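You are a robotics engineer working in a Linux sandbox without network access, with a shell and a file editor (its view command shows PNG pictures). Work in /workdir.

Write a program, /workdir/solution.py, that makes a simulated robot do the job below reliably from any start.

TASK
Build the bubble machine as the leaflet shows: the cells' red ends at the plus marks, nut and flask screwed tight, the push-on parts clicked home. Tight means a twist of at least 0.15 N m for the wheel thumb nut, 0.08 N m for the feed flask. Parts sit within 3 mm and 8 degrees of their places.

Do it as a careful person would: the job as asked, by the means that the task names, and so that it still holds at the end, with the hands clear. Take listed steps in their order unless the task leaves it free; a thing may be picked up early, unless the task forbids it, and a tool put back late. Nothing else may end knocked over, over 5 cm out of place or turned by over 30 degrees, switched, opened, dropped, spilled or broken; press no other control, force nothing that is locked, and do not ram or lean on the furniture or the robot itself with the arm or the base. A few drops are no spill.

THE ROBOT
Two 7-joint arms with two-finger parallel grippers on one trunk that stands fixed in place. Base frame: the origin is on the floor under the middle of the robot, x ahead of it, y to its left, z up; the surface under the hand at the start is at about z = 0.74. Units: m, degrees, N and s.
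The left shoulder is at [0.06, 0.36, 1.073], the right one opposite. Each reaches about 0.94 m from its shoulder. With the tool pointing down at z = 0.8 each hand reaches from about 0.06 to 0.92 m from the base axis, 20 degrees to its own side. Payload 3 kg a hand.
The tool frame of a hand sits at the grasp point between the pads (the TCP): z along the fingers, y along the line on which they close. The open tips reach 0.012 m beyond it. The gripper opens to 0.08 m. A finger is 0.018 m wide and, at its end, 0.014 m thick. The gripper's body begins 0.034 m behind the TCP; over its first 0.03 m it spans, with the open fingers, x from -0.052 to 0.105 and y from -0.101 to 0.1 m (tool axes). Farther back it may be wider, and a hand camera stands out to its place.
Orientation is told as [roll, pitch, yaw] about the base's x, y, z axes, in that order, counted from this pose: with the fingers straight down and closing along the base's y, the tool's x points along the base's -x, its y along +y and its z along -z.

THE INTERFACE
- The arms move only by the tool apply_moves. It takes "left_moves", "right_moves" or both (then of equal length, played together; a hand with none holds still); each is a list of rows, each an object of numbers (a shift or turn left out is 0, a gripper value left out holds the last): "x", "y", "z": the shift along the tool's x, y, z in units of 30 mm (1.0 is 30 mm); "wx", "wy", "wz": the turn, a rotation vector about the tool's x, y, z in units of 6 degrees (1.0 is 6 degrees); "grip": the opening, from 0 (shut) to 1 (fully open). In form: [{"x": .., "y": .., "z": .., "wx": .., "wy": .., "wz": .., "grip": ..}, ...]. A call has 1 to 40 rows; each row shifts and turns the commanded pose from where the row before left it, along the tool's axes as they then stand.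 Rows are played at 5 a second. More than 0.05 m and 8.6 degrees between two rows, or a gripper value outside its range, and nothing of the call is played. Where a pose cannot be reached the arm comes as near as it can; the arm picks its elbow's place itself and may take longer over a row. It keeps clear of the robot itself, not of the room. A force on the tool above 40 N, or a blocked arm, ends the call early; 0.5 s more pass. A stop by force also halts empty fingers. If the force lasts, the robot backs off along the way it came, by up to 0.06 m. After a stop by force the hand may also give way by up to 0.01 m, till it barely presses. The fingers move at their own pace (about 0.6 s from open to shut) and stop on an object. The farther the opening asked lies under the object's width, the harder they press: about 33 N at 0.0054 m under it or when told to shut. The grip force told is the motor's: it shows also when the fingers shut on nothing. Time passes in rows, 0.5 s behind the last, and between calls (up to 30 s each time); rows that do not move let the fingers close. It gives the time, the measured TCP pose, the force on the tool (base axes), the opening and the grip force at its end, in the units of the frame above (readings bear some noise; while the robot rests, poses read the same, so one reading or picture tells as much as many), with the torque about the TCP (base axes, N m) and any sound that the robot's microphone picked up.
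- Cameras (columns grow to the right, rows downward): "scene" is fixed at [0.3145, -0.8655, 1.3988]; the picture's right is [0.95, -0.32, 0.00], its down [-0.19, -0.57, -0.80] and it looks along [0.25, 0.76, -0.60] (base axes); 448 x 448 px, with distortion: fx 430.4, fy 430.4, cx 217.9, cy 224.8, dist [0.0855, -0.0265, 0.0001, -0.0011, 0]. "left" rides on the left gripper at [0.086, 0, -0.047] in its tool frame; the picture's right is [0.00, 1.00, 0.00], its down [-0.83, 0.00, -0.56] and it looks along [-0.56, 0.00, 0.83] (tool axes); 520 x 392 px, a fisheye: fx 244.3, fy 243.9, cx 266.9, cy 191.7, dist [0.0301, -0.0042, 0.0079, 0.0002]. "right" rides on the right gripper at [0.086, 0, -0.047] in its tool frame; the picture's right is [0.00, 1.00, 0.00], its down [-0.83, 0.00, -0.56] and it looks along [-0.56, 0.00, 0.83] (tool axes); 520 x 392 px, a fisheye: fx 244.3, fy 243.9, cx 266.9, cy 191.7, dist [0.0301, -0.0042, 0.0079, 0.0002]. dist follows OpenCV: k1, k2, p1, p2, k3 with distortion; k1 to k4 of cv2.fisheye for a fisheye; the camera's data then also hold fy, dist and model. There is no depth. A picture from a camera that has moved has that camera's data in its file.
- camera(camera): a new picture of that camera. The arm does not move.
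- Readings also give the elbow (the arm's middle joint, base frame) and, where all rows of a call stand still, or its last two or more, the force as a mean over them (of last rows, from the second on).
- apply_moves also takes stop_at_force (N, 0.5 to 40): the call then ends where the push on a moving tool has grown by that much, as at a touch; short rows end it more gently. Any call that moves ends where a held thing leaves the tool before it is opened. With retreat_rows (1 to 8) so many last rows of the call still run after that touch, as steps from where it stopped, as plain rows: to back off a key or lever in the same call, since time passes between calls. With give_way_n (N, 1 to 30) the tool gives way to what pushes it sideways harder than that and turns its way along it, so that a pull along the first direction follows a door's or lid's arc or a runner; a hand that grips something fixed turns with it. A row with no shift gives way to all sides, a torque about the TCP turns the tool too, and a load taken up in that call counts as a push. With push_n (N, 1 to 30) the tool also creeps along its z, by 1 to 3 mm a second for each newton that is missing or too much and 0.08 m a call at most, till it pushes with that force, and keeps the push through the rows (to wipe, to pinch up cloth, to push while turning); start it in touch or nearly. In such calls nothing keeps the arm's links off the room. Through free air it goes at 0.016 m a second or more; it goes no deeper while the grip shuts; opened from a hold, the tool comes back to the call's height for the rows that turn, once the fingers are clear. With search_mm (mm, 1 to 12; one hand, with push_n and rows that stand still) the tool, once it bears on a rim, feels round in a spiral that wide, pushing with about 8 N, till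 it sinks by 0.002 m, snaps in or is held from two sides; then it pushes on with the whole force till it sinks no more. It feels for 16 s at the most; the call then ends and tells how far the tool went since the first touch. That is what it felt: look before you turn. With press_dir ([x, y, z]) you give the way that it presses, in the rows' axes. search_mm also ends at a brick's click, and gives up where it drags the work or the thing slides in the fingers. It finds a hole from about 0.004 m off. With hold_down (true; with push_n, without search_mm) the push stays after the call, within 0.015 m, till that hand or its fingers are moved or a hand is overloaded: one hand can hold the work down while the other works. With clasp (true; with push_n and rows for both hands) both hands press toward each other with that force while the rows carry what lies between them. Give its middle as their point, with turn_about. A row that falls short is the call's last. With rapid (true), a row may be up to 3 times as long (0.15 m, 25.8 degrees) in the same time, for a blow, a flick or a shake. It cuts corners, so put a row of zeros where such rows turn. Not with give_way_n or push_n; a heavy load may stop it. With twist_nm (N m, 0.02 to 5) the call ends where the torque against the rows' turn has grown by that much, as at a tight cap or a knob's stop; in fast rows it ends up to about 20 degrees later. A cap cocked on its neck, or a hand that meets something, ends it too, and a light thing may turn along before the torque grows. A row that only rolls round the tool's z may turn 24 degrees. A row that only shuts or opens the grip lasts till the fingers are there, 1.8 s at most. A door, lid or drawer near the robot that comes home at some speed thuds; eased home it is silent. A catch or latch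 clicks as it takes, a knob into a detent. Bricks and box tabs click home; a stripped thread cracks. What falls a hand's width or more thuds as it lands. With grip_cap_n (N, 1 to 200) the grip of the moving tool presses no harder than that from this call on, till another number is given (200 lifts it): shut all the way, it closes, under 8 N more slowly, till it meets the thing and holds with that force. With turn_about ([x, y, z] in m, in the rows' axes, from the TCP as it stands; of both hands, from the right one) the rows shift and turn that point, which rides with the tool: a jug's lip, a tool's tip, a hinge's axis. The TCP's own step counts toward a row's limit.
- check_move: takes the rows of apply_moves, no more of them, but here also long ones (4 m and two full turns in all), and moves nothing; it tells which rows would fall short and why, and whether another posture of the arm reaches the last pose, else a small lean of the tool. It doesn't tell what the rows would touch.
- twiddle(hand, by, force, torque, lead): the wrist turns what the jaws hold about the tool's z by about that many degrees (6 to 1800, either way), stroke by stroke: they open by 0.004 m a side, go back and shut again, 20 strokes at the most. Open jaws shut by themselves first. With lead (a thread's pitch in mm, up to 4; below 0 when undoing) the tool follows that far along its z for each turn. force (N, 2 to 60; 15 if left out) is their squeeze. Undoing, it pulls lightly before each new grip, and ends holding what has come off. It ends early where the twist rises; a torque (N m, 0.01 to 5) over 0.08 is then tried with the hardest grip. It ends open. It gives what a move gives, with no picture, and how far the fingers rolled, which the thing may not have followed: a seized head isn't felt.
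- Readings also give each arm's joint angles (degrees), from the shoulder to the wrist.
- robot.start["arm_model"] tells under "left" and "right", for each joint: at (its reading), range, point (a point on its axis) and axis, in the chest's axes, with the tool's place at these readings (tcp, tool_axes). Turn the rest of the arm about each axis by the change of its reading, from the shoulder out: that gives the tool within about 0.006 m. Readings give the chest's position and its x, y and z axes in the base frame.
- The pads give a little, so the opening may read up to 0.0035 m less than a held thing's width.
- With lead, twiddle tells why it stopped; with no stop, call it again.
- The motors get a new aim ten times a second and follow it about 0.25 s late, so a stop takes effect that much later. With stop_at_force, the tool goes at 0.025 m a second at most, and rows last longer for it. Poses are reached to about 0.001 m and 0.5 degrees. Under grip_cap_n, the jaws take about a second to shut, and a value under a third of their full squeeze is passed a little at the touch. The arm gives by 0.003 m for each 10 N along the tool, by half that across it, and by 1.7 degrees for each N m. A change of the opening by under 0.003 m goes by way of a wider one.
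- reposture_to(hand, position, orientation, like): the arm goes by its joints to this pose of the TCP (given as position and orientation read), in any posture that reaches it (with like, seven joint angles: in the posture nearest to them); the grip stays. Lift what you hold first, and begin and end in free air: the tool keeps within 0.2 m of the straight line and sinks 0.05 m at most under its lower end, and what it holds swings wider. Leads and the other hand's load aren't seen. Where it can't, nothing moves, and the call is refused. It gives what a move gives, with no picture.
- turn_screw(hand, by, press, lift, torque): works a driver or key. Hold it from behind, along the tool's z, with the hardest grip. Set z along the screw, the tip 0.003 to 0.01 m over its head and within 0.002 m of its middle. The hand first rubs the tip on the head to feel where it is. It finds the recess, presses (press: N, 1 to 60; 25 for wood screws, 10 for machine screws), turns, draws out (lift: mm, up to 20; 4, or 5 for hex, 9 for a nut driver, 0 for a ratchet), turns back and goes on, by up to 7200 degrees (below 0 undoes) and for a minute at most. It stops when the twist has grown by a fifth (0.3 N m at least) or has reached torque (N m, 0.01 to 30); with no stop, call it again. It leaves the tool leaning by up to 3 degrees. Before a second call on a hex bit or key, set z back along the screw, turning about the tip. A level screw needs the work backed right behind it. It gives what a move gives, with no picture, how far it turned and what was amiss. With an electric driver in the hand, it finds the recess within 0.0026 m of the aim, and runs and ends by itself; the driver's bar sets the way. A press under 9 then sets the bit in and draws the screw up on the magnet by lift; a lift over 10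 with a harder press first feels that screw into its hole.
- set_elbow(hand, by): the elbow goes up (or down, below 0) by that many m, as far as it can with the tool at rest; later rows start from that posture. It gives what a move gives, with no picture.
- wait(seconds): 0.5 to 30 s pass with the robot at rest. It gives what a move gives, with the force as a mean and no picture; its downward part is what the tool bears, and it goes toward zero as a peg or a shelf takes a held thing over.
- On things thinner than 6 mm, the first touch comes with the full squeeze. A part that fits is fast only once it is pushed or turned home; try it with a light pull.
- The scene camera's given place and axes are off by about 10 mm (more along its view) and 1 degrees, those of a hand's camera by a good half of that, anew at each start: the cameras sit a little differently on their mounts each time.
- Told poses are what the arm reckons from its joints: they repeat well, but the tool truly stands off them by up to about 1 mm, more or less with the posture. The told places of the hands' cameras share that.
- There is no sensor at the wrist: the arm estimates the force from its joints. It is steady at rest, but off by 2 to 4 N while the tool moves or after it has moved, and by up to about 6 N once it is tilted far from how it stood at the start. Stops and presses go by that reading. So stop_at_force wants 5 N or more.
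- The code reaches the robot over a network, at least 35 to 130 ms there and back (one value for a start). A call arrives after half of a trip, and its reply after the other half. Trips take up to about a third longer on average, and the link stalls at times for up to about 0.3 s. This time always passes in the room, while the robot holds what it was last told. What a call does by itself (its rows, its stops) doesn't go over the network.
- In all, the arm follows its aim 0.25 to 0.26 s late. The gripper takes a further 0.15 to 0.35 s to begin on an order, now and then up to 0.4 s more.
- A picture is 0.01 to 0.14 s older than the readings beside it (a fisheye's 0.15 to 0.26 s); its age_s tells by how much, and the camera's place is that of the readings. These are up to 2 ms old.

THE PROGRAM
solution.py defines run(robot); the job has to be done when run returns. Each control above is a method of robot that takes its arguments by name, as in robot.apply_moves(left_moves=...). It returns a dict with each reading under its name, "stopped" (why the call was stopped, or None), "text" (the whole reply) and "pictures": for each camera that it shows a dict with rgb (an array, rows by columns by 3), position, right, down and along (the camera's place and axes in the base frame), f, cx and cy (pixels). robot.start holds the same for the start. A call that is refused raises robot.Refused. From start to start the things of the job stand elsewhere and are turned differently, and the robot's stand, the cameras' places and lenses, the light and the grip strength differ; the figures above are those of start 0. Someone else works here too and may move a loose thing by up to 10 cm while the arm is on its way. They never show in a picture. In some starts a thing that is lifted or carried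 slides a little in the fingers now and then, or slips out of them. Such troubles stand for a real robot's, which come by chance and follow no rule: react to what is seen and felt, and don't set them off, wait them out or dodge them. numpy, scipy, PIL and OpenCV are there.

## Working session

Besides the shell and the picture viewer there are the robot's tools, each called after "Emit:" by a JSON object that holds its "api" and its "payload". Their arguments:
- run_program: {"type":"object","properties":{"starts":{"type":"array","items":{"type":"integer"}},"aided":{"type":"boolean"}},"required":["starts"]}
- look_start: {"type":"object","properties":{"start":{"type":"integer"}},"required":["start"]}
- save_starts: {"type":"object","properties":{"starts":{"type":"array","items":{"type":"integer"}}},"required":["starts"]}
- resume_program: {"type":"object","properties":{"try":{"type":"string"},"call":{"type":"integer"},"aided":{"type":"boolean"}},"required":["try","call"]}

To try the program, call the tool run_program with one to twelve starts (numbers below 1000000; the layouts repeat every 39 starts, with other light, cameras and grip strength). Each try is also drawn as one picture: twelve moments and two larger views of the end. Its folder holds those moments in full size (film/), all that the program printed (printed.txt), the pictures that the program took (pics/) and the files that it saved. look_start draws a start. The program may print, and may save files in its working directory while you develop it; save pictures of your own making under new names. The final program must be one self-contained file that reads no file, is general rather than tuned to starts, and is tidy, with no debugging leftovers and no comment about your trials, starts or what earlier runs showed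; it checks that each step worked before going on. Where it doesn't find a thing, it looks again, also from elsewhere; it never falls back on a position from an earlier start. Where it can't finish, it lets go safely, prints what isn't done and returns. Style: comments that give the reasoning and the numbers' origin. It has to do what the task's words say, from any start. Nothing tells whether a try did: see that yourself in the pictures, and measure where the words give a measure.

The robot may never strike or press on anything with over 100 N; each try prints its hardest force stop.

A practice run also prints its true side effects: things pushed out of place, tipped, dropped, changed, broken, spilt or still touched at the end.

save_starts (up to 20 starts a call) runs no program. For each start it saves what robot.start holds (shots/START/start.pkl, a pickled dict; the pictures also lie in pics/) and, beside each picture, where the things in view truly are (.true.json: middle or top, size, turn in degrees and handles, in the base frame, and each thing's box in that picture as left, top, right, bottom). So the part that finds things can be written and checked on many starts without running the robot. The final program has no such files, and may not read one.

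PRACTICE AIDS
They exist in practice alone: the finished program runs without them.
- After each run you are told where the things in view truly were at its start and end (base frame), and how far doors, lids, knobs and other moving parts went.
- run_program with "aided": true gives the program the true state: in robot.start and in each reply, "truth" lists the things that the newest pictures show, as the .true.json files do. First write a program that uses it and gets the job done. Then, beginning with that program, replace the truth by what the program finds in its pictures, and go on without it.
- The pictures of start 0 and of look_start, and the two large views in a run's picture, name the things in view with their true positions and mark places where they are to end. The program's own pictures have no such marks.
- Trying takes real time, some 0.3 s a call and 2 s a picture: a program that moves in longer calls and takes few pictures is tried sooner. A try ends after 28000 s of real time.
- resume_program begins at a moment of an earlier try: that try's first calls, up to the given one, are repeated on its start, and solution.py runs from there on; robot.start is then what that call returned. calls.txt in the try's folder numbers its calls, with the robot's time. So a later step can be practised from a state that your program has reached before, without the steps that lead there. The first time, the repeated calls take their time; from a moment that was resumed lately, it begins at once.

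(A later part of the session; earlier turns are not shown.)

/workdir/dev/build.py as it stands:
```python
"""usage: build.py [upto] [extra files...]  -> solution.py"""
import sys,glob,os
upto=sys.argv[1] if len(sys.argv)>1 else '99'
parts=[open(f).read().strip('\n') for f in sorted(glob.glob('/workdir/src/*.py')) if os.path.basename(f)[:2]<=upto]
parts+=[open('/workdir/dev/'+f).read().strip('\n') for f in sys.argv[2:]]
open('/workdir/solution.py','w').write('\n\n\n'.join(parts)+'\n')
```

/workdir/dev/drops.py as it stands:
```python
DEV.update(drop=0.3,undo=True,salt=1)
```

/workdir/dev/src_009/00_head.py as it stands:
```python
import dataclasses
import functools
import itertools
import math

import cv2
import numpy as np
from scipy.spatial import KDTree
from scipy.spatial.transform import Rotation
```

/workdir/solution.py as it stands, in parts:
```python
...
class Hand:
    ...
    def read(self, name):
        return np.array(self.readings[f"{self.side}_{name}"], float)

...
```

```bash
cd /workdir && cat src/00_head.py src/50_bench.py src/60_hand.py
```

```text
import collections
import dataclasses
import functools
import itertools
import math

import cv2
import numpy as np
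from scipy.ndimage import gaussian_filter
from scipy.spatial import KDTree
from scipy.spatial.transform import Rotation
# ---------------------------------------------------------------- what lies on the table

# In the order in which they are looked for: plain white, grey and black things are told apart by what is left over.
KIT = ["hub", "cover", "rack", "stand", "duct", "dish", "nut", "gearbox", "wick", "flask", "fan", *["wand"] * 6,
       "cell", "cell", "arm", "knob", "motor"]
FIXTURES = ("rack", "stand")        # parts may lie on them; they stay where they are
# The merits of finds: true ones reach 0.7 to 0.9 and look-alikes about 0.4. A doubtful one gets a closer look.
SURE, DOUBTFUL = 0.55, 0.4


class Thing:
    """One thing on the bench."""

    def __init__(self, kind):
        self.kind, self.shape = kind, SHAPES[kind]
        self.pose = None            # in the room; None while it is held or not found
        self.last_seen = None       # the point to look at when it has gone missing
        self.parent = None          # once it is mounted: what it sits on,
        self.seat = None            # its pose on that,
        self.number = None          # and which of its step's seats that is

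    def __str__(self):
        return f"the {KINDS[self.kind].name if self.kind in KINDS else self.kind}"

    @property
    def middle(self):
        return self.last_seen if self.pose is None else carry(self.pose, self.shape.middle)

    @property
    def loose(self):
        """Whether it is a part of the kit that isn't mounted yet."""
        return self.kind in KINDS and self.kind not in FIXTURES and self.parent is None

    def lose(self, near=None):
        self.last_seen = self.middle if near is None else near
        self.pose = self.parent = None


class Bench:
    """The things on the table and where they were last seen."""

    def __init__(self):
        self.base, self.leaflet = Thing("base"), Thing("leaflet")
        self.parts = [Thing(kind) for kind in KIT]
        self.top = np.zeros((0, 3))         # points of the table top, well inside its edges

    def things(self, without=()):
        return [t for t in (self.base, self.leaflet, *self.parts) if t.pose is not None and t not in without]

    def bodies(self, without=()):
        return [(thing.shape, thing.pose) for thing in self.things(without)]

    def cloud(self, without=()):
        return np.concatenate([np.zeros((0, 3)), *(carry(pose, shape.skin) for shape, pose in self.bodies(without))])

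    def open_step(self):
        """The first step that isn't done: the sort of part, what it goes on and the free seats there, by number."""
        for kind, on, seats in mounting_plan():
            done = [part.number for part in self.parts if part.kind == kind and part.parent]
            if len(done) < len(seats):
                return kind, self.named(on), {n: seat for n, seat in enumerate(seats) if n not in done}
        return None

    def named(self, kind):
        return next(thing for thing in (self.base, *self.parts) if thing.kind == kind)

    def strays(self):
        """The loose parts that lie on the machine."""
        def over_plate(part):
            return (abs(carry(inverse(self.base.pose) @ part.pose, part.shape.skin)[:, :2])
                    < SHAPES["plate"].high[:2] - 2 * MM).all(axis=1).any()

        return [part for part in self.things() if part.loose and over_plate(part)]

    def machine(self, upto):
        """Stand-ins for the parts of all steps up to that of one kind, as they are to sit on the base."""
        ghosts, poses = [], {"base": self.base.pose}
        for kind, on, seats in mounting_plan():
            for seat in seats:
                ghost = Thing(kind)
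                ghost.parent, ghost.pose = self.base, poses[on] @ seat
                poses[kind] = ghost.pose
                ghosts.append(ghost)
            if kind == upto:
                return ghosts

    def place(self, thing, pose):
        """Notes a new pose for a thing and all that is mounted on it."""
        thing.pose = pose
        if thing.parent:
            thing.seat = inverse(thing.parent.pose) @ pose
        for part in self.parts:
            if part.parent is thing:
                self.place(part, pose @ part.seat)

    def chart_top(self, views):
        """Notes where there is table to set things on: all that looks like it, with the things on it filled in."""
        chart = Chart(views, 0)
        top = cv2.morphologyEx((chart.layer("table") > 0.5).astype(np.uint8), cv2.MORPH_CLOSE, np.ones((21, 21)))
        inside = cv2.distanceTransform(top, cv2.DIST_L2, 3) * chart.STEP > 0.05
        self.top = chart.points[::3, ::3][inside[::3, ::3]]

    def measure(self, thing, views, poses, span):
        """The best (merit, pose) for a loose thing near some poses; the merit joins its outline and its edges."""
        others = self.bodies([thing])
        score, pose = match(views, thing.shape, poses, span, others)
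        if score < 0.25:
            return 0.0, pose
        pose, agreed = fit(views, thing.shape, pose, FLAT, others)
        if len(views) > 1 and (lean_of(pose) > 0.01 or thing.kind == "flask"):
            # It may lie on the rack, lean on its edge or stand in the stand, which takes two views to tell.
            pose, agreed = fit(views, thing.shape, pose, ALL_SIX, others, (5, 3, 2, 2, 2), doubt=(0.01, 0.2))
        return math.sqrt(score * agreed), settled(thing.kind, pose)

    def finds_on_table(self, thing, views, charts, any_way):
        """The (merit, pose) of each likely place for a thing on the table."""
        kind, radius = KINDS[thing.kind], thing.shape.radius
        height = 20 * MM if thing.shape.high[2] > 24.5 * MM and thing.kind != "cell" else 5 * MM
        if height not in charts:
            charts[height] = Chart(views, height, self.bodies(self.parts))
        # Parts may lie on fixtures, but no two parts share their room, nor two fixtures.
        taken = self.cloud([t for t in self.things()
                            if t not in self.parts or (t.kind in FIXTURES) != (thing.kind in FIXTURES)])
        spots = charts[height].spots(kind.paint, min(radius, 0.06 if height < 10 * MM else 0.02), taken)
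        for spot, ways in itertools.product(itertools.islice(spots, 4), (kind.rests[:1], kind.rests[1:] * any_way)):
            near = best_views(views, spot, 3, self.bodies())
            if near and ways:
                merit, pose = self.measure(thing, near, resting_poses(thing.kind, ways, *spot[:2]), 0.012 + 0.3 * radius)
                away = KDTree(np.vstack([taken, [9, 9, 9]])).query(carry(pose, thing.shape.skin))[0]
                if np.mean(away < 4 * MM) < 0.3:
                    yield merit, pose

    def finds_on_top(self, thing, views):
        """The same for a thing that may have fallen on others near where it was last seen."""
        traces = Traces(views, thing.shape, self.bodies([thing]))
        end_over_end = frame(thing.shape.middle, turn("x", 180)) @ frame(-thing.shape.middle)
        for spot in itertools.islice(traces.spots(thing.last_seen), 2):
            near = best_views(views, spot, 4, self.bodies([thing]))
            if len(near) > 1:
                yield max((self.measure(thing, near, [way], 3 * MM) for pose in traces.poses(spot)
                           for way in (pose, pose @ end_over_end)), key=lambda find: find[0])

    def search(self, things, views, any_way=False):
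        """Looks all over the views for things whose place isn't known, one after the other."""
        charts = {}
        for thing in things:
            finds, best = self.finds_on_table(thing, views, charts, any_way), (DOUBTFUL, None)
            if thing.last_seen is not None:
                finds = itertools.chain(finds, self.finds_on_top(thing, views))
            for find in finds:
                best = max(best, find, key=lambda entry: entry[0])
                if best[0] > 0.75:
                    break
            thing.pose = best[1]
            note("  search", thing.kind, best[0], *(() if best[1] is None else (thing.middle / MM, lean_of(thing.pose))))  # dev
            if DOUBTFUL < best[0] < SURE:
                thing.lose()

    def notice(self, view, load=()):
        """Gives up the places of loose things where a view shows bare table, and returns those things."""
        gone = []
        for thing in self.things():
            if thing in self.parts and thing.parent is None and np.linalg.norm(thing.middle - view.eye) < 0.35:
                score = match([view], thing.shape, [thing.pose], 3 * MM, [*self.bodies([thing]), *load])[0]
                if score < -0.25:
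                    note("  gone", thing.kind, score)  # dev
                    thing.lose()
                    gone.append(thing)
        return gone

    def measure_base(self, view, load=()):
        """Measures the base anew and returns whether it is still about there.

        The arm's own error of up to a mm changes with its posture, so the base is let rise and lean a little: that
        puts its sockets where this posture will find them.
        """
        flat = upright(*self.base.pose[:2, 3], TABLE_Z, yaw_of(self.base.pose))
        pose, agreed = fit([view], self.base.shape, flat, ALL_SIX, [*self.bodies([self.base]), *load], (8, 5, 3, 2, 2),
                           doubt=((5 * MM, 5 * MM, MM), (0.002, 0.002, 0.05)))
        note("  base", agreed, twist_of(inverse(self.base.pose) @ pose) / MM)  # dev
        if agreed > 0.45:
            self.place(self.base, pose)
        return agreed > 0.45

    def measure_mounted(self, part, view, load=()):
        """Measures where a part that others go on sits within the play of its seat; the hub turns freely."""
        wands = [wand for wand in self.parts if wand.kind == "wand" and wand.parent is part]
        shape = wheel_shape(tuple(sorted(wand.number for wand in wands))) if wands else part.shape
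        others, found = [*self.bodies([part, *wands]), *load], []
        for yaw in (0, -7, 7, -14, 14, -21, 21, -28, 28) if part.kind == "hub" else (0,):
            pose, agreed = fit([view], shape, part.pose @ upright(0, 0, 0, yaw), FLAT, others, (4, 2, 2, 2, 2),
                               doubt=(MM, 0.1))
            found.append((agreement_at([view], shape, pose, others), agreed, pose))
        merit, agreed, pose = max(found, key=lambda entry: entry[0])
        note("  parent", part.kind, merit, agreed, twist_of(inverse(part.pose) @ pose) / MM, yaw_of(inverse(self.base.pose) @ pose))  # dev
        if agreed > 0.4:
            self.place(part, pose)

    def sits_right(self, part, views):
        """Whether views show a mounted part down on its seat: to 2.5 mm and 6 degrees, inside the task's limits."""
        pose, agreed = fit(views, part.shape, part.pose, ALL_SIX, self.bodies([part]), (8, 5, 3, 2, 2),
                           doubt=((MM, MM, 5 * MM), (0.02, 0.02, 0.1)))
        off, turned = misfit(part.kind, pose, part.pose)
        note("  seated", part.kind, agreed, off, turned)  # dev
        return agreed > 0.45 and off[2] < 2.5 and turned < 6
# ---------------------------------------------------------------- hands

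SHOULDERS = {"left": np.array([0.06, 0.36, 1.073]), "right": np.array([0.06, -0.36, 1.073])}
SIDES = {"left": 1.0, "right": -1.0}
FULL_OPENING = 80.0                     # mm
ROW_SHIFT, ROW_TURN = 0.03, 6.0         # the units of a row
BRISK, STEADY, GENTLE = 0.045, 0.02, 0.005      # metres a row; the limit is 0.05
TOUCH = 7.0                             # N: safely over the 4 N by which the force reading wanders in motion
FOLDED = 0.493                          # the most stretch left in an arm, 5 degrees before the elbow's stop
WRIST = (0, 0, -0.21)                   # where the last joint lies in the tool's frame, by the arm's model


def tool_pose(at, yaw, pitch=0.0):
    """The tool at a point, turned by yaw; a pitch above 0 raises the camera's side."""
    return frame(at, turn("z", yaw) @ turn("y", pitch) @ HAND_DOWN)


def backed(tool, distance):
    """A tool's pose drawn back along its fingers."""
    return tool @ frame((0, 0, -distance))


def split_turn(axes):
    """A tool's axes as a yaw and the rotation vector of the tilt that follows it."""
    _, _, z, w = Rotation.from_matrix(axes @ HAND_DOWN).as_quat()
    yaw = math.degrees(2 * math.atan2(z, w))
    return yaw, Rotation.from_matrix(turn("z", -yaw) @ axes @ HAND_DOWN).as_rotvec()


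class Trouble(Exception):
    """A step that didn't work."""


class Hand:
    """One arm with its gripper and camera. Openings are in mm."""

    def __init__(self, robot, side, readings):
        self.robot, self.side, self.readings = robot, side, readings
        self.lens = Lens(robot.start["pictures"][side])
        self.aim = self.pose            # rows count from the pose last commanded, not from the one reached
        self.part = None                # what it holds,
        self.hold = None                # that part's pose in the tool's frame,
        self.width = 0.0                # and the opening at which the fingers stopped on it

    def read(self, name):
        return np.array(self.readings[f"{self.side}_{name}"], float)

    @property
    def pose(self):
        axes = Rotation.from_euler("xyz", self.read("orientation"), degrees=True).as_matrix()
        return frame(self.read("position"), axes @ HAND_DOWN)

    @property
    def opening(self):
        return float(self.read("gripper_width")) / MM

    @property
    def load(self):
        """What it holds, as a list of bodies."""
        return [(self.part.shape, self.pose @ self.hold)] if self.part else []

    def easy_yaw(self, point):
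        """The tool's yaw at a point with the last joint in the middle of its range of -209 to 119 degrees."""
        out = point[:2] - SHOULDERS[self.side][:2]
        return math.degrees(math.atan2(out[1], out[0])) - 45 * SIDES[self.side]

    def wrist_turn(self, pose):
        """How far the last joint is from the middle of its range at a pose, with the elbow up."""
        return wrap(split_turn(pose[:3, :3])[0] - self.easy_yaw(pose[:3, 3]))

    def stretch(self, pose):
        """How far the arm is from its full length at a pose, in m.

        By the arm's model the last joint lies 0.088 m beside the wrist, which is at most 0.719 m from the shoulder.
        """
        out = carry(pose, WRIST) - SHOULDERS[self.side]
        along = out @ pose[:3, 2]
        return 0.719 - math.hypot(along, np.linalg.norm(out - along * pose[:3, 2]) - 0.088)

    def strain(self, pose):
        """A cost that grows toward the limits of arm and wrist at a pose and on the way in, and is endless beyond."""
        stretches, wrist = (self.stretch(pose), self.stretch(backed(pose, 0.05))), abs(self.wrist_turn(pose))
        slack = min(*stretches, FOLDED - max(stretches))
        if slack < 8 * MM or wrist > 152:
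            return math.inf
        return (0.02 / slack) ** 2 + (wrist / 110) ** 4 + 2 * max(0, -SIDES[self.side] * pose[1, 3]) ** 2

    def within_reach(self, pose, spare=0.03):
        """The pose, shifted level toward the shoulder or away from it as far as need be."""
        inward = unit((SHOULDERS[self.side] - pose[:3, 3]) * (1, 1, 0))
        for _ in range(60):
            stretch = self.stretch(pose)
            if not spare < stretch < FOLDED - spare:
                pose = shifted(pose, math.copysign(5 * MM, FOLDED / 2 - stretch) * inward)
        return pose

    def path(self, start, goal, pace, spin=8.0, ease=True):
        """Poses from start to goal, a row apart; the yaw goes the way round that the wrist allows."""
        ends = np.array([[*pose[:3, 3], self.easy_yaw(pose[:3, 3]) + self.wrist_turn(pose), *split_turn(pose[:3, :3])[1]]
                         for pose in (start, goal)])
        change = ends[1] - ends[0]
        if gap(start, goal)[1] < 12:
            change[3] = wrap(change[3])
        angle = abs(change[3]) + math.degrees(np.linalg.norm(change[4:]))
        count = max(1, math.ceil(max(np.linalg.norm(change[:3]) / pace, angle / spin)))
        steps = np.ones(count) if count < 3 or not ease else np.r_[0.5, np.ones(count - 1), 0.6, 0.25]
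        values = ends[0] + np.cumsum(steps / steps.sum())[:, None] * change
        return [frame(v[:3], turn("z", v[3]) @ Rotation.from_rotvec(v[4:]).as_matrix() @ HAND_DOWN) for v in values]

    def call(self, name, **arguments):
        """Calls one of the robot's controls, notes the readings, and checks that a held part is still there."""
        before = self.pose[:3, 3]
        reply = getattr(self.robot, name)(**arguments)
        self.readings.update(reply)
        if self.part and (self.opening < 0.7 * self.width or "left the tool" in reply["text"]):
            part, self.part, back = self.part, None, before - self.pose[:3, 3]
            # The fingers take a moment to shut and the arm to stop, so it fell a little way back.
            part.lose(self.pose[:3, 3] + unit(back) * min(0.1, np.linalg.norm(back)))
            raise Trouble(f"{part} slipped out of the fingers")
        return reply

    def play(self, poses, opening=None, **options):
        """Plays poses as rows, 40 to a call, and returns the last reply."""
        scale = np.repeat([ROW_SHIFT, math.radians(ROW_TURN)], 3)
        for first in range(0, len(poses), 40):
            batch = poses[first:first + 40]
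            rows = [dict(zip(("x", "y", "z", "wx", "wy", "wz"), map(float, twist_of(inverse(a) @ b) / scale)))
                    for a, b in zip([self.aim, *batch], batch)]
            if opening is not None:
                rows[0]["grip"] = float(np.clip(opening / FULL_OPENING, 0, 1))
            reply = self.call("apply_moves", **{self.side + "_moves": rows}, **options)
            off, turned = gap(batch[-1], self.pose)
            # The arm lands within 0.3 mm of its aim, so half of a small miss is taken for an error in the aim.
            share = 1.0 if reply["stopped"] or "push_n" in options or off > MM or turned > 1 else 0.5
            self.aim = batch[-1] @ nudge(share * twist_of(inverse(batch[-1]) @ self.pose))
            if reply["stopped"] or off > 0.01:
                break
        return reply

    def move(self, *goals, pace=BRISK, opening=None, **options):
        poses = []
        for start, goal in zip([self.aim, *goals], goals):
            poses += self.path(start, goal, pace)
        return self.play(poses, opening, **options)

    def feel(self, goal):
        """Moves slowly toward a pose till it touches something."""
        return self.move(goal, pace=GENTLE, stop_at_force=TOUCH)

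    def press(self, force, **options):
        """Pushes straight down with a force for a second, or as long as a search takes."""
        way = [float(value) for value in -self.aim[2, :3]]
        return self.play([self.aim] * 5, push_n=force, press_dir=way, **options)

    def raise_elbow(self):
        """The elbow sags sideways over many moves, which uses up the last joint's range; this puts it back on top."""
        shoulder = SHOULDERS[self.side]
        aside = np.cross(unit((carry(self.pose, WRIST) - shoulder) * (1, 1, 0)), self.read("elbow") - shoulder)[2]
        if abs(aside) > 0.09:
            before = self.pose  # dev
            self.call("set_elbow", hand=self.side, by=0.3)
            self.aim = self.pose
            note("  elbow", self.side, aside, np.cross(unit((carry(self.pose, WRIST) - shoulder) * (1, 1, 0)), self.read("elbow") - shoulder)[2], gap(before, self.pose)[0] / MM)  # dev

    def unwind(self):
        """Rolls the tool back from the end of the last joint's range, where screwing leaves it."""
        wound = SIDES[self.side] * (self.read("joint angles")[6] + 45)
        rolls = np.arange(8, abs(wound) - 70, 8)
        if len(rolls):
            self.play([self.aim @ upright(0, 0, 0, math.copysign(roll, wound)) for roll in rolls])

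    def look(self):
        """A picture from where the hand stands. It may be 0.26 s old, so the hand first rests."""
        self.call("wait", seconds=0.5)
        picture = self.robot.camera(camera=self.side)["pictures"][self.side]
        return View(picture, self.lens, self.pose, self.opening * MM)
```

```bash
cd /workdir && cat src/65_plan.py dev/rec.py
```

```text
# ---------------------------------------------------------------- planning

FINGERTIPS = 12.0           # mm beyond the TCP
# The plays, in mm, by which the fingers open wider than a part, best first: to take a part its place is known to a mm
# or two, to leave it exactly.
TAKING, LEAVING = (22, 14, 8), (14, 9, 5)
DETOUR = 10.0               # the cost of setting a part down on the way; the same as that of only 1.2 mm of room


def hand_boxes(width, opening):
    """The hand in mm as boxes that run back without end: x from and to, |y| from and to, and the foremost z.

    The fingers' boxes cover their way from the opening to the width of what they close on.
    """
    return np.array([(-9, 9, width / 2, opening / 2 + 14.5, FINGERTIPS), (-10, 10, width / 2, opening / 2 + 19, -7),
                     (-11, 11, width / 2, opening / 2 + 27, -13), (-23, 23, 0, 104, -34), (-32, 32, 0, 104, -66),
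                     (-53, -23, 0, 17, -44), (23, 70, 0, 8, -62), (68, 105, 0, 17, -47), (-90, 90, 0, 90, -105)], float)


def room(tool, points, width=0.0, opening=FULL_OPENING):
    """How many mm the hand keeps from the points as it comes in along its own z; below 0 it would hit them."""
    local = carry(inverse(tool), points) / MM
    local = local[(local[:, 2] < FINGERTIPS + 0.5) & (abs(local[:, :2]) < 150).all(axis=1)]
    x, y, z = local[:, :1], abs(local[:, 1:2]), local[:, 2:]
    x0, x1, y0, y1, z1 = hand_boxes(width, opening).T
    out = np.stack([np.maximum(x0 - x, x - x1), np.maximum(np.where(y0 > 0, y0, -99) - y, y - y1), z - z1])
    return float((np.linalg.norm(np.maximum(out, 0), axis=0) + np.minimum(out.max(axis=0), 0)).min(initial=45))


def over_table(tool, opening):
    """How many mm the hand's lowest corner is over the table."""
    corners = [(x, s * y, z) for x0, x1, _, y, z in hand_boxes(0, opening) for x in (x0, x1) for s in (-1, 1)]
    return (carry(tool, np.array(corners) * MM)[:, 2].min() - TABLE_Z) / MM


@dataclasses.dataclass
class Stop:
    """A pose of the tool where it takes or leaves a part, with the opening there and the loose parts in the way."""

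    cost: float
    tool: np.ndarray
    opening: float = 0.0
    blockers: tuple = ()


@dataclasses.dataclass
class Grasp:
    """A way to hold a part, and how the part is set on the table from there."""

    hold: np.ndarray                # the part's pose in the tool's frame
    width: float
    released: np.ndarray = None     # its pose over the origin as it is let go, which may lean,
    rest: np.ndarray = None         # and as it then comes to lie
    cost: float = 0.0


@dataclasses.dataclass
class Errand:
    """A way to carry a part: by which hand, how it is held, from where, and to which seat or place on the table."""

    hand: Hand
    part: Thing
    grasp: Grasp
    take: Stop
    leave: Stop
    number: int = None          # the seat's number in its step; None for the table

    @property
    def end(self):
        return self.leave.tool @ self.grasp.hold

    @property
    def cost(self):
        return self.take.cost + self.leave.cost + DETOUR * (self.number is None)

    @property
    def blockers(self):
        return self.take.blockers + self.leave.blockers


def by_cost(options):
    """The options that will do, cheapest first."""
    return sorted((option for option in options if option.cost < math.inf), key=lambda option: option.cost)


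@functools.cache
def repeats(kind):
    """The turns about its own z that leave a part as it was. A cell's would roll the hand over, so it has none."""
    return np.array([upright(0, 0, 0, yaw) for yaw in range(0, 360, 360 if kind == "cell" else KINDS[kind].repeat or 15)])


def usable(tool):
    """Whether the fingers close within 25 degrees of level, and the hand leans by under the 55 where it meets the table."""
    return abs(tool[2, 1]) < 0.42 and tool[2, 2] < -0.58


def grips_on(name):
    """The ways to take hold of a part from any side: (frame whose z points back along the hand, width, cost)."""
    kind, pitches = KINDS[name], np.arange(-180, 180, 7.5)
    if name == "cell":          # anywhere along it, or between its ends
        return ([(frame((0, 0, z * MM), turn("z", yaw) @ turn("y", pitch)), kind.width, abs(z - 25) / 10)
                 for z in (25, 12, 38) for yaw in kind.across for pitch in pitches]
                + [(frame((0, 0, 25 * MM), turn("y", -90) @ turn("z", yaw) @ turn("y", pitch)), 50, 1)
                   for yaw in (90, -90) for pitch in range(-30, 31, 15)])
    # The middle of what the pads hold lies 8 mm beyond the TCP. Square sockets can be taken lengthwise too.
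    places = [(frame((0, 0, (kind.grip[2] - 8) * MM), turn("z", yaw)), kind.width, 0)
              for yaw in ((0, 90, 180, 270) if kind.repeat == 360 else kind.across)]
    places += [(frame((x * MM, 0, z * MM), turn("x", 90 * (axis == "z")) @ turn("z", yaw)), width, 1)
               for x, z, axis, width in kind.handles
               for yaw in {(yaw + half) % 360 for yaw in kind.across for half in (0, 180)}]
    return [(place @ tipped((pitch, 0)), width, cost) for place, width, cost in places for pitch in pitches]


@functools.cache
def releases(name, across):
    """The ways to let a part go on the table with the fingers closed along one of its axes: (cost, released, rest).

    It may lean about that axis and fall to rest by itself. The share of its toppling angle that is allowed grows with
    that angle, since a tall part would swing over to its other side where a flat one just falls flat.
    """
    kind, shape, options = KINDS[name], SHAPES[name], []
    for (rank, (lean, roll)), half in itertools.product(enumerate(kind.rests), (0, 180)):
        rest = resting(name, (lean, roll + half), 0, 0, 0)
        if half and kind.repeat not in (0, 180) or abs(rest[2, :3] @ across) > 0.2:
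            continue
        options.append((2 * DETOUR * rank, rest, rest))
        for side in (-1, 1):
            poses = [rest @ nudge(np.r_[0, 0, 0, side * math.radians(angle) * np.array(across)]) for angle in range(91)]
            # It falls back for as long as leaning lifts its middle; the first 5 degrees pass over the model's bumps.
            heights = [np.mean(z) - np.min(z) for z in (carry(pose, shape.skin)[:, 2] for pose in poses)]
            topples = 5 + np.argmax(np.diff(heights[5:], append=0) < 0)
            for angle in range(7, topples ** 2 // 90 + 1, 7):
                released = raised(poses[angle], TABLE_Z - carry(poses[angle], shape.skin)[:, 2].min())
                options.append((2 * DETOUR * rank + 1 + angle / 15, released, rest))
    return sorted(options, key=lambda option: option[0])


@functools.cache
def relay_grasps(name):
    """All the grasps from which a part can be set on the table. The deeper it lies in the fingers, the better."""
    grasps = []
    for (grip, width, cost), back in itertools.product(grips_on(name), (0, 3, 6, 8, 10, 12)):
        tool = backed(grip @ frame(axes=HAND_DOWN), back * MM)
        if room(tool, SHAPES[name].skin, width + 4, width + TAKING[-1]) > 0.5:
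            for more, released, rest in releases(name, tuple(grip[:3, 1].round(6))):
                if usable(released @ tool) and over_table(released @ tool, width + LEAVING[-1]) > 1:
                    grasps.append(Grasp(inverse(tool), width, released, rest, cost + more + (back / 7) ** 3))
                    break
    return by_cost(grasps)


class Planner:
    """Finds the ways to carry one part among the other things, in the end to one of its numbered seats."""

    def __init__(self, hands, bench, part, seats=None, foresee=False):
        """With foresee, the machine is taken to be built as far as it will be at the part's turn."""
        self.hands, self.bench, self.part, self.kind = hands, bench, part, KINDS[part.kind]
        self.machine = bench.machine(part.kind)
        self.others = self.survey(bench.things([part]))
        seats = seats or dict(enumerate(ghost.pose for ghost in self.machine if ghost.kind == part.kind))
        # The ways to finish: by which hand, with which grasp, at which Stop and seat. The hand is upright then.
        self.endings, rest = [], resting(part.kind, self.kind.rests[0], 0, 0, 0)
        for hand, yaw, number in itertools.product(hands, self.kind.across, seats):
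            tool = frame(np.array(self.kind.grip) * MM, rest[:3, :3].T @ turn("z", yaw) @ HAND_DOWN)
            grasp = Grasp(inverse(tool), self.kind.width, rest, rest)
            leave = self.best_stop(hand, seats[number], grasp, LEAVING)
            if leave.cost < math.inf:
                self.endings.append((hand, grasp, leave, number))
        if foresee:
            self.others += self.survey(self.machine)

    @staticmethod
    def survey(things):
        return [(thing, thing.middle, carry(thing.pose, thing.shape.skin)) for thing in things]

    def rate(self, hand, tool, width, plays):
        """A pose as a Stop with the best of the plays. Its cost grows as the room shrinks to what things are known to."""
        strain, best = hand.strain(tool), Stop(math.inf, tool)
        near = [(thing, points) for thing, middle, points in self.others
                if np.linalg.norm(middle - tool[:3, 3]) < 0.2 + thing.shape.radius]
        for rank, play in enumerate(plays):
            opening = min(width + play, FULL_OPENING)
            if strain + rank < best.cost and over_table(tool, opening) > 1:
                rooms = {thing: room(tool, points, width, opening) for thing, points in near}
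                blockers = tuple(thing for thing in rooms if thing.loose and rooms[thing] < 2)
                free = min((rooms[thing] for thing in rooms if thing not in blockers), default=45)
                cost = strain + rank + 12 / free + DETOUR * len(blockers) if free > 0.8 else math.inf
                if cost < best.cost:
                    best = Stop(cost, tool, opening, blockers)
        return best

    def tools(self, pose, grasp):
        """The tool's poses for a grasp on the part, with that turned in any way that leaves it the same."""
        return [tool for tool in pose @ repeats(self.part.kind) @ inverse(grasp.hold) if usable(tool)]

    def best_stop(self, hand, pose, grasp, plays):
        stops = by_cost(self.rate(hand, tool, grasp.width, plays) for tool in self.tools(pose, grasp))
        return stops[0] if stops else Stop(math.inf, pose @ inverse(grasp.hold))

    def mountings(self):
        """The errands that take the part straight to a seat."""
        for hand, grasp, leave, number in self.endings:
            yield Errand(hand, self.part, grasp, self.best_stop(hand, self.part.pose, grasp, TAKING), leave, number)

    def spots(self, hand, count=8):
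        """The best (cost, point) to set the part down: with room round it, and in reach for this and the next errand.

        The hand's body passes over what is lower than 44 mm, and needs 115 mm beside what is taller.
        """
        top, radius = self.bench.top, self.part.shape.radius
        cloud = np.concatenate([points for _, _, points in self.others + self.survey(self.machine)])
        tall = cloud[(cloud[:, 2] > TABLE_Z + 0.044) | (self.part.shape.high[2] > 0.051)]
        near, near_tall = (KDTree(points[:, :2]).query(top[:, :2])[0] for points in (cloud, tall))
        out = {one: np.linalg.norm((top - SHOULDERS[one.side])[:, :2], axis=1) for one in self.hands}
        far = np.maximum(out[hand], np.min([out[one] for one, *_ in self.endings or [(hand,)]], axis=0))
        way = np.linalg.norm(top - self.part.middle, axis=1)
        costs = (100 * np.maximum(0, radius + 0.04 - near) + 60 * np.maximum(0, 0.115 - near_tall)
                 + 100 * np.maximum(0, far - 0.75) + 2 * way)
        costs[(near < radius + 0.012) | (way < 0.05)] = math.inf
        while count and costs.min() < math.inf:
            point, count = top[costs.argmin()], count - 1
            yield costs.min(), point
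            costs[np.linalg.norm(top - point, axis=1) < 0.05] = math.inf

    def sequels(self, rest):
        """The ways to take the part up again from a rest over the origin: (cost of what follows, hand, tool's pose)."""
        relays = ((2 * DETOUR + grasp.cost, hand, tool) for grasp in relay_grasps(self.part.kind)
                  for tool in self.tools(rest, grasp) if over_table(tool, grasp.width + TAKING[-1]) > 1
                  for hand in self.hands)
        return [*((leave.cost, hand, tool) for hand, grasp, leave, _ in self.endings for tool in self.tools(rest, grasp)),
                *itertools.islice(relays, 16)]

    def set_downs(self, hand, grasp, take):
        """The errands that set the part down at a free spot from one grasp."""
        sequels = self.sequels(grasp.rest)
        for (cost, (x, y, _)), yaw in itertools.product(self.spots(hand), range(0, 360, 30)):
            place = upright(x, y, 0, yaw)
            leave = self.rate(hand, place @ grasp.released @ inverse(grasp.hold), grasp.width, LEAVING)
            if leave.cost < math.inf:
                leave.cost += cost + min([20 * DETOUR, *(more + one.strain(place @ tool) for more, one, tool in sequels)])
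                yield Errand(hand, self.part, grasp, take, leave)

    def relays(self, count=4):
        """The errands that set the part down elsewhere, from each hand's best few grasps."""
        for hand in self.hands:
            takes = []
            for grasp in relay_grasps(self.part.kind):
                if len(takes) >= count and takes[count - 1][0].cost < grasp.cost + 2:
                    break
                take = self.best_stop(hand, self.part.pose, grasp, TAKING)
                if take.cost < math.inf:
                    take.cost += grasp.cost + (180 - lean_of(take.tool)) / 25
                    takes = sorted([*takes, (take, grasp)], key=lambda entry: entry[0].cost)
            for take, grasp in takes[:count]:
                yield from self.set_downs(hand, grasp, take)


def first_free(errands, hands, bench):
    """The cheapest errand with nothing in its way, or one that clears the way for it; None if there is neither."""
    clearings = {}
    for errand in by_cost(errands):
        if not errand.blockers:
            return errand
        for blocker in errand.blockers:
            if blocker not in clearings:
                clearings[blocker] = by_cost(e for e in Planner(hands, bench, blocker).relays() if not e.blockers)
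            if clearings[blocker]:
                return clearings[blocker][0]
    return None


def next_errand(hands, bench, parts, seats=None):
    """What to do next to get one of some like parts onto one of some seats, or else just elsewhere; or None.

    A part that lies too far out or on its side is first set down elsewhere, and so is one that stands in the way.
    """
    planners = [Planner(hands, bench, part, seats) for part in parts if part.pose is not None]
    errands = by_cost(errand for planner in planners if seats for errand in planner.mountings())
    if not errands or errands[0].cost > DETOUR:
        errands += [errand for planner in planners for errand in planner.relays()]
    return first_free(errands, hands, bench)


def in_shadow(hands, bench):
    """The parts that lie so near the machine that no hand could take them at their turn, when it has grown."""
    wheel_row = carry(bench.base.pose, np.array([(x, WHEEL_ROW, 0) for x in (MOTOR_AT, 0, POST_AT)]) * MM)
    return [part for part in bench.things()
            if part.loose and np.linalg.norm(wheel_row - part.middle, axis=1).min() < 0.22
            and not by_cost(Planner(hands, bench, part, foresee=True).mountings())]
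import pickle as _pk
import random as _rnd
DEV=dict(drop=0.0,undo=False,armed=None,dropped=set(),undone=set())
class Recorder:
    """development only: logs every call and reply"""
    def __init__(s,robot):
        s._r=robot;s.Refused=robot.Refused;s.start=robot.start;s._f=open('log.pkl','wb');s._put('start',{},robot.start)
        DEV['rng']=_rnd.Random(str(robot.start['left_position'])+str(robot.start['pictures']['left']['f'])+str(DEV.get('salt')));DEV['aided']='truth' in robot.start;DEV['mode']=DEV['rng'].randrange(12)
    def _put(s,name,kw,r):
        r=dict(r)
        if r.get('pictures'): r['pictures']={c:{k:v for k,v in p.items() if k!='rgb'} for c,p in r['pictures'].items()}
        _pk.dump((name,kw,r),s._f);s._f.flush()
    def __getattr__(s,name):
        def call(**kw):
            a=DEV['armed'];hit=False
            if a and a[0].part is not a[2]: a=DEV['armed']=None
            if a and name=='apply_moves' and a[0].side+'_moves' in kw and 'push_n' not in kw:
                key=a[0].side+'_moves';rows=[dict(r) for r in kw[key]];i=a[1];a[1]-=len(rows)
                if i<len(rows):
                    i=min(i,30);rows=(rows[:i+5]+[{} for _ in range(9)])[:i+9];rows[i]['grip']=min(1,(a[0].width+7)/80);rows[i+2]['grip']=0.
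                    kw=dict(kw,**{key:rows});kw.pop('stop_at_force',None) if i==0 else 0;DEV['armed']=None;hit=True;DEV['dropped'].add(a[2])
            r=getattr(s._r,name)(**kw);Recorder.n=getattr(Recorder,"n",0)+1
            if hit and r['stopped'] and a[0].side+'_grasp_force' in r and abs(r[a[0].side+'_gripper_width']*1000-a[0].width)<1: hit=False
            if hit: r['text']+='\n(dev) the held thing left the tool';note('DROP',a[2].kind,np.array(r[a[0].side+'_position'])*1000)
            s._put(name,kw,r)
            if name=='camera': DEV['truth']=r.get('truth',[])
            return r
        return call
def arm_drop(hand):
    if hand.part not in DEV['dropped'] and DEV['rng'].random()<DEV['drop']: DEV['armed']=[hand,DEV['rng'].randrange(3,42),hand.part]
def hub_truth(hand):
    if not DEV['aided']: return ''
    hand.robot.camera(camera='scene');T={t['name']:t for t in DEV['truth']}
    return 'hub %s'%wrap(T['wheel hub']['yaw']-T['machine base']['yaw'],60) if 'wheel hub' in T and 'machine base' in T else 'hub ?'
def dev_undo(part):
    if DEV['undo'] and part not in DEV['undone'] and DEV['mode']%4==['nut','flask'].index(part.kind): DEV['undone'].add(part);return 5
    return 1
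def dev_skip(bench,step):
    kind,parent,seats=step;note('SKIP',kind)
    if not DEV['drop'] or kind in ('dish','gearbox','hub','arm'): return False
    part=min((p for p in bench.parts if p.kind==kind and p.loose),key=lambda p:p.pose is not None);n=min(seats)
    part.parent,part.number=parent,n;bench.place(part,parent.pose@seats[n]);return True
def dev_end(f):
    if DEV['undo']: f.straighten_wheel()
def _fmt(x):
    if isinstance(x,(float,np.floating)): return '%.2f'%x
    if isinstance(x,tuple): return ' '.join(map(_fmt,x))
    if isinstance(x,np.ndarray): return '['+' '.join('%.1f'%v if abs(x).max()>1.2 or len(x)!=3 else '%.2f'%v for v in x.ravel())+']'
    return str(x)
_NOTES=[]
def note(*a):
    if not _NOTES: _NOTES.append(open('notes.txt','w'))
    _NOTES[0].write('%3d '%getattr(Recorder,'n',0)+' '.join(map(_fmt,a))+'\n');_NOTES[0].flush()
def extra(r): return ' | '.join(l for l in r['text'].split('\n') if l and not l.startswith(('left_','right_','clock','chest')) and 'joints allow' not in l)
```

```bash
cd /workdir && python dev/build.py 99 rec.py drops.py && python -c "import ast;ast.parse(open('solution.py').read())"
```

```text
(no output)
```

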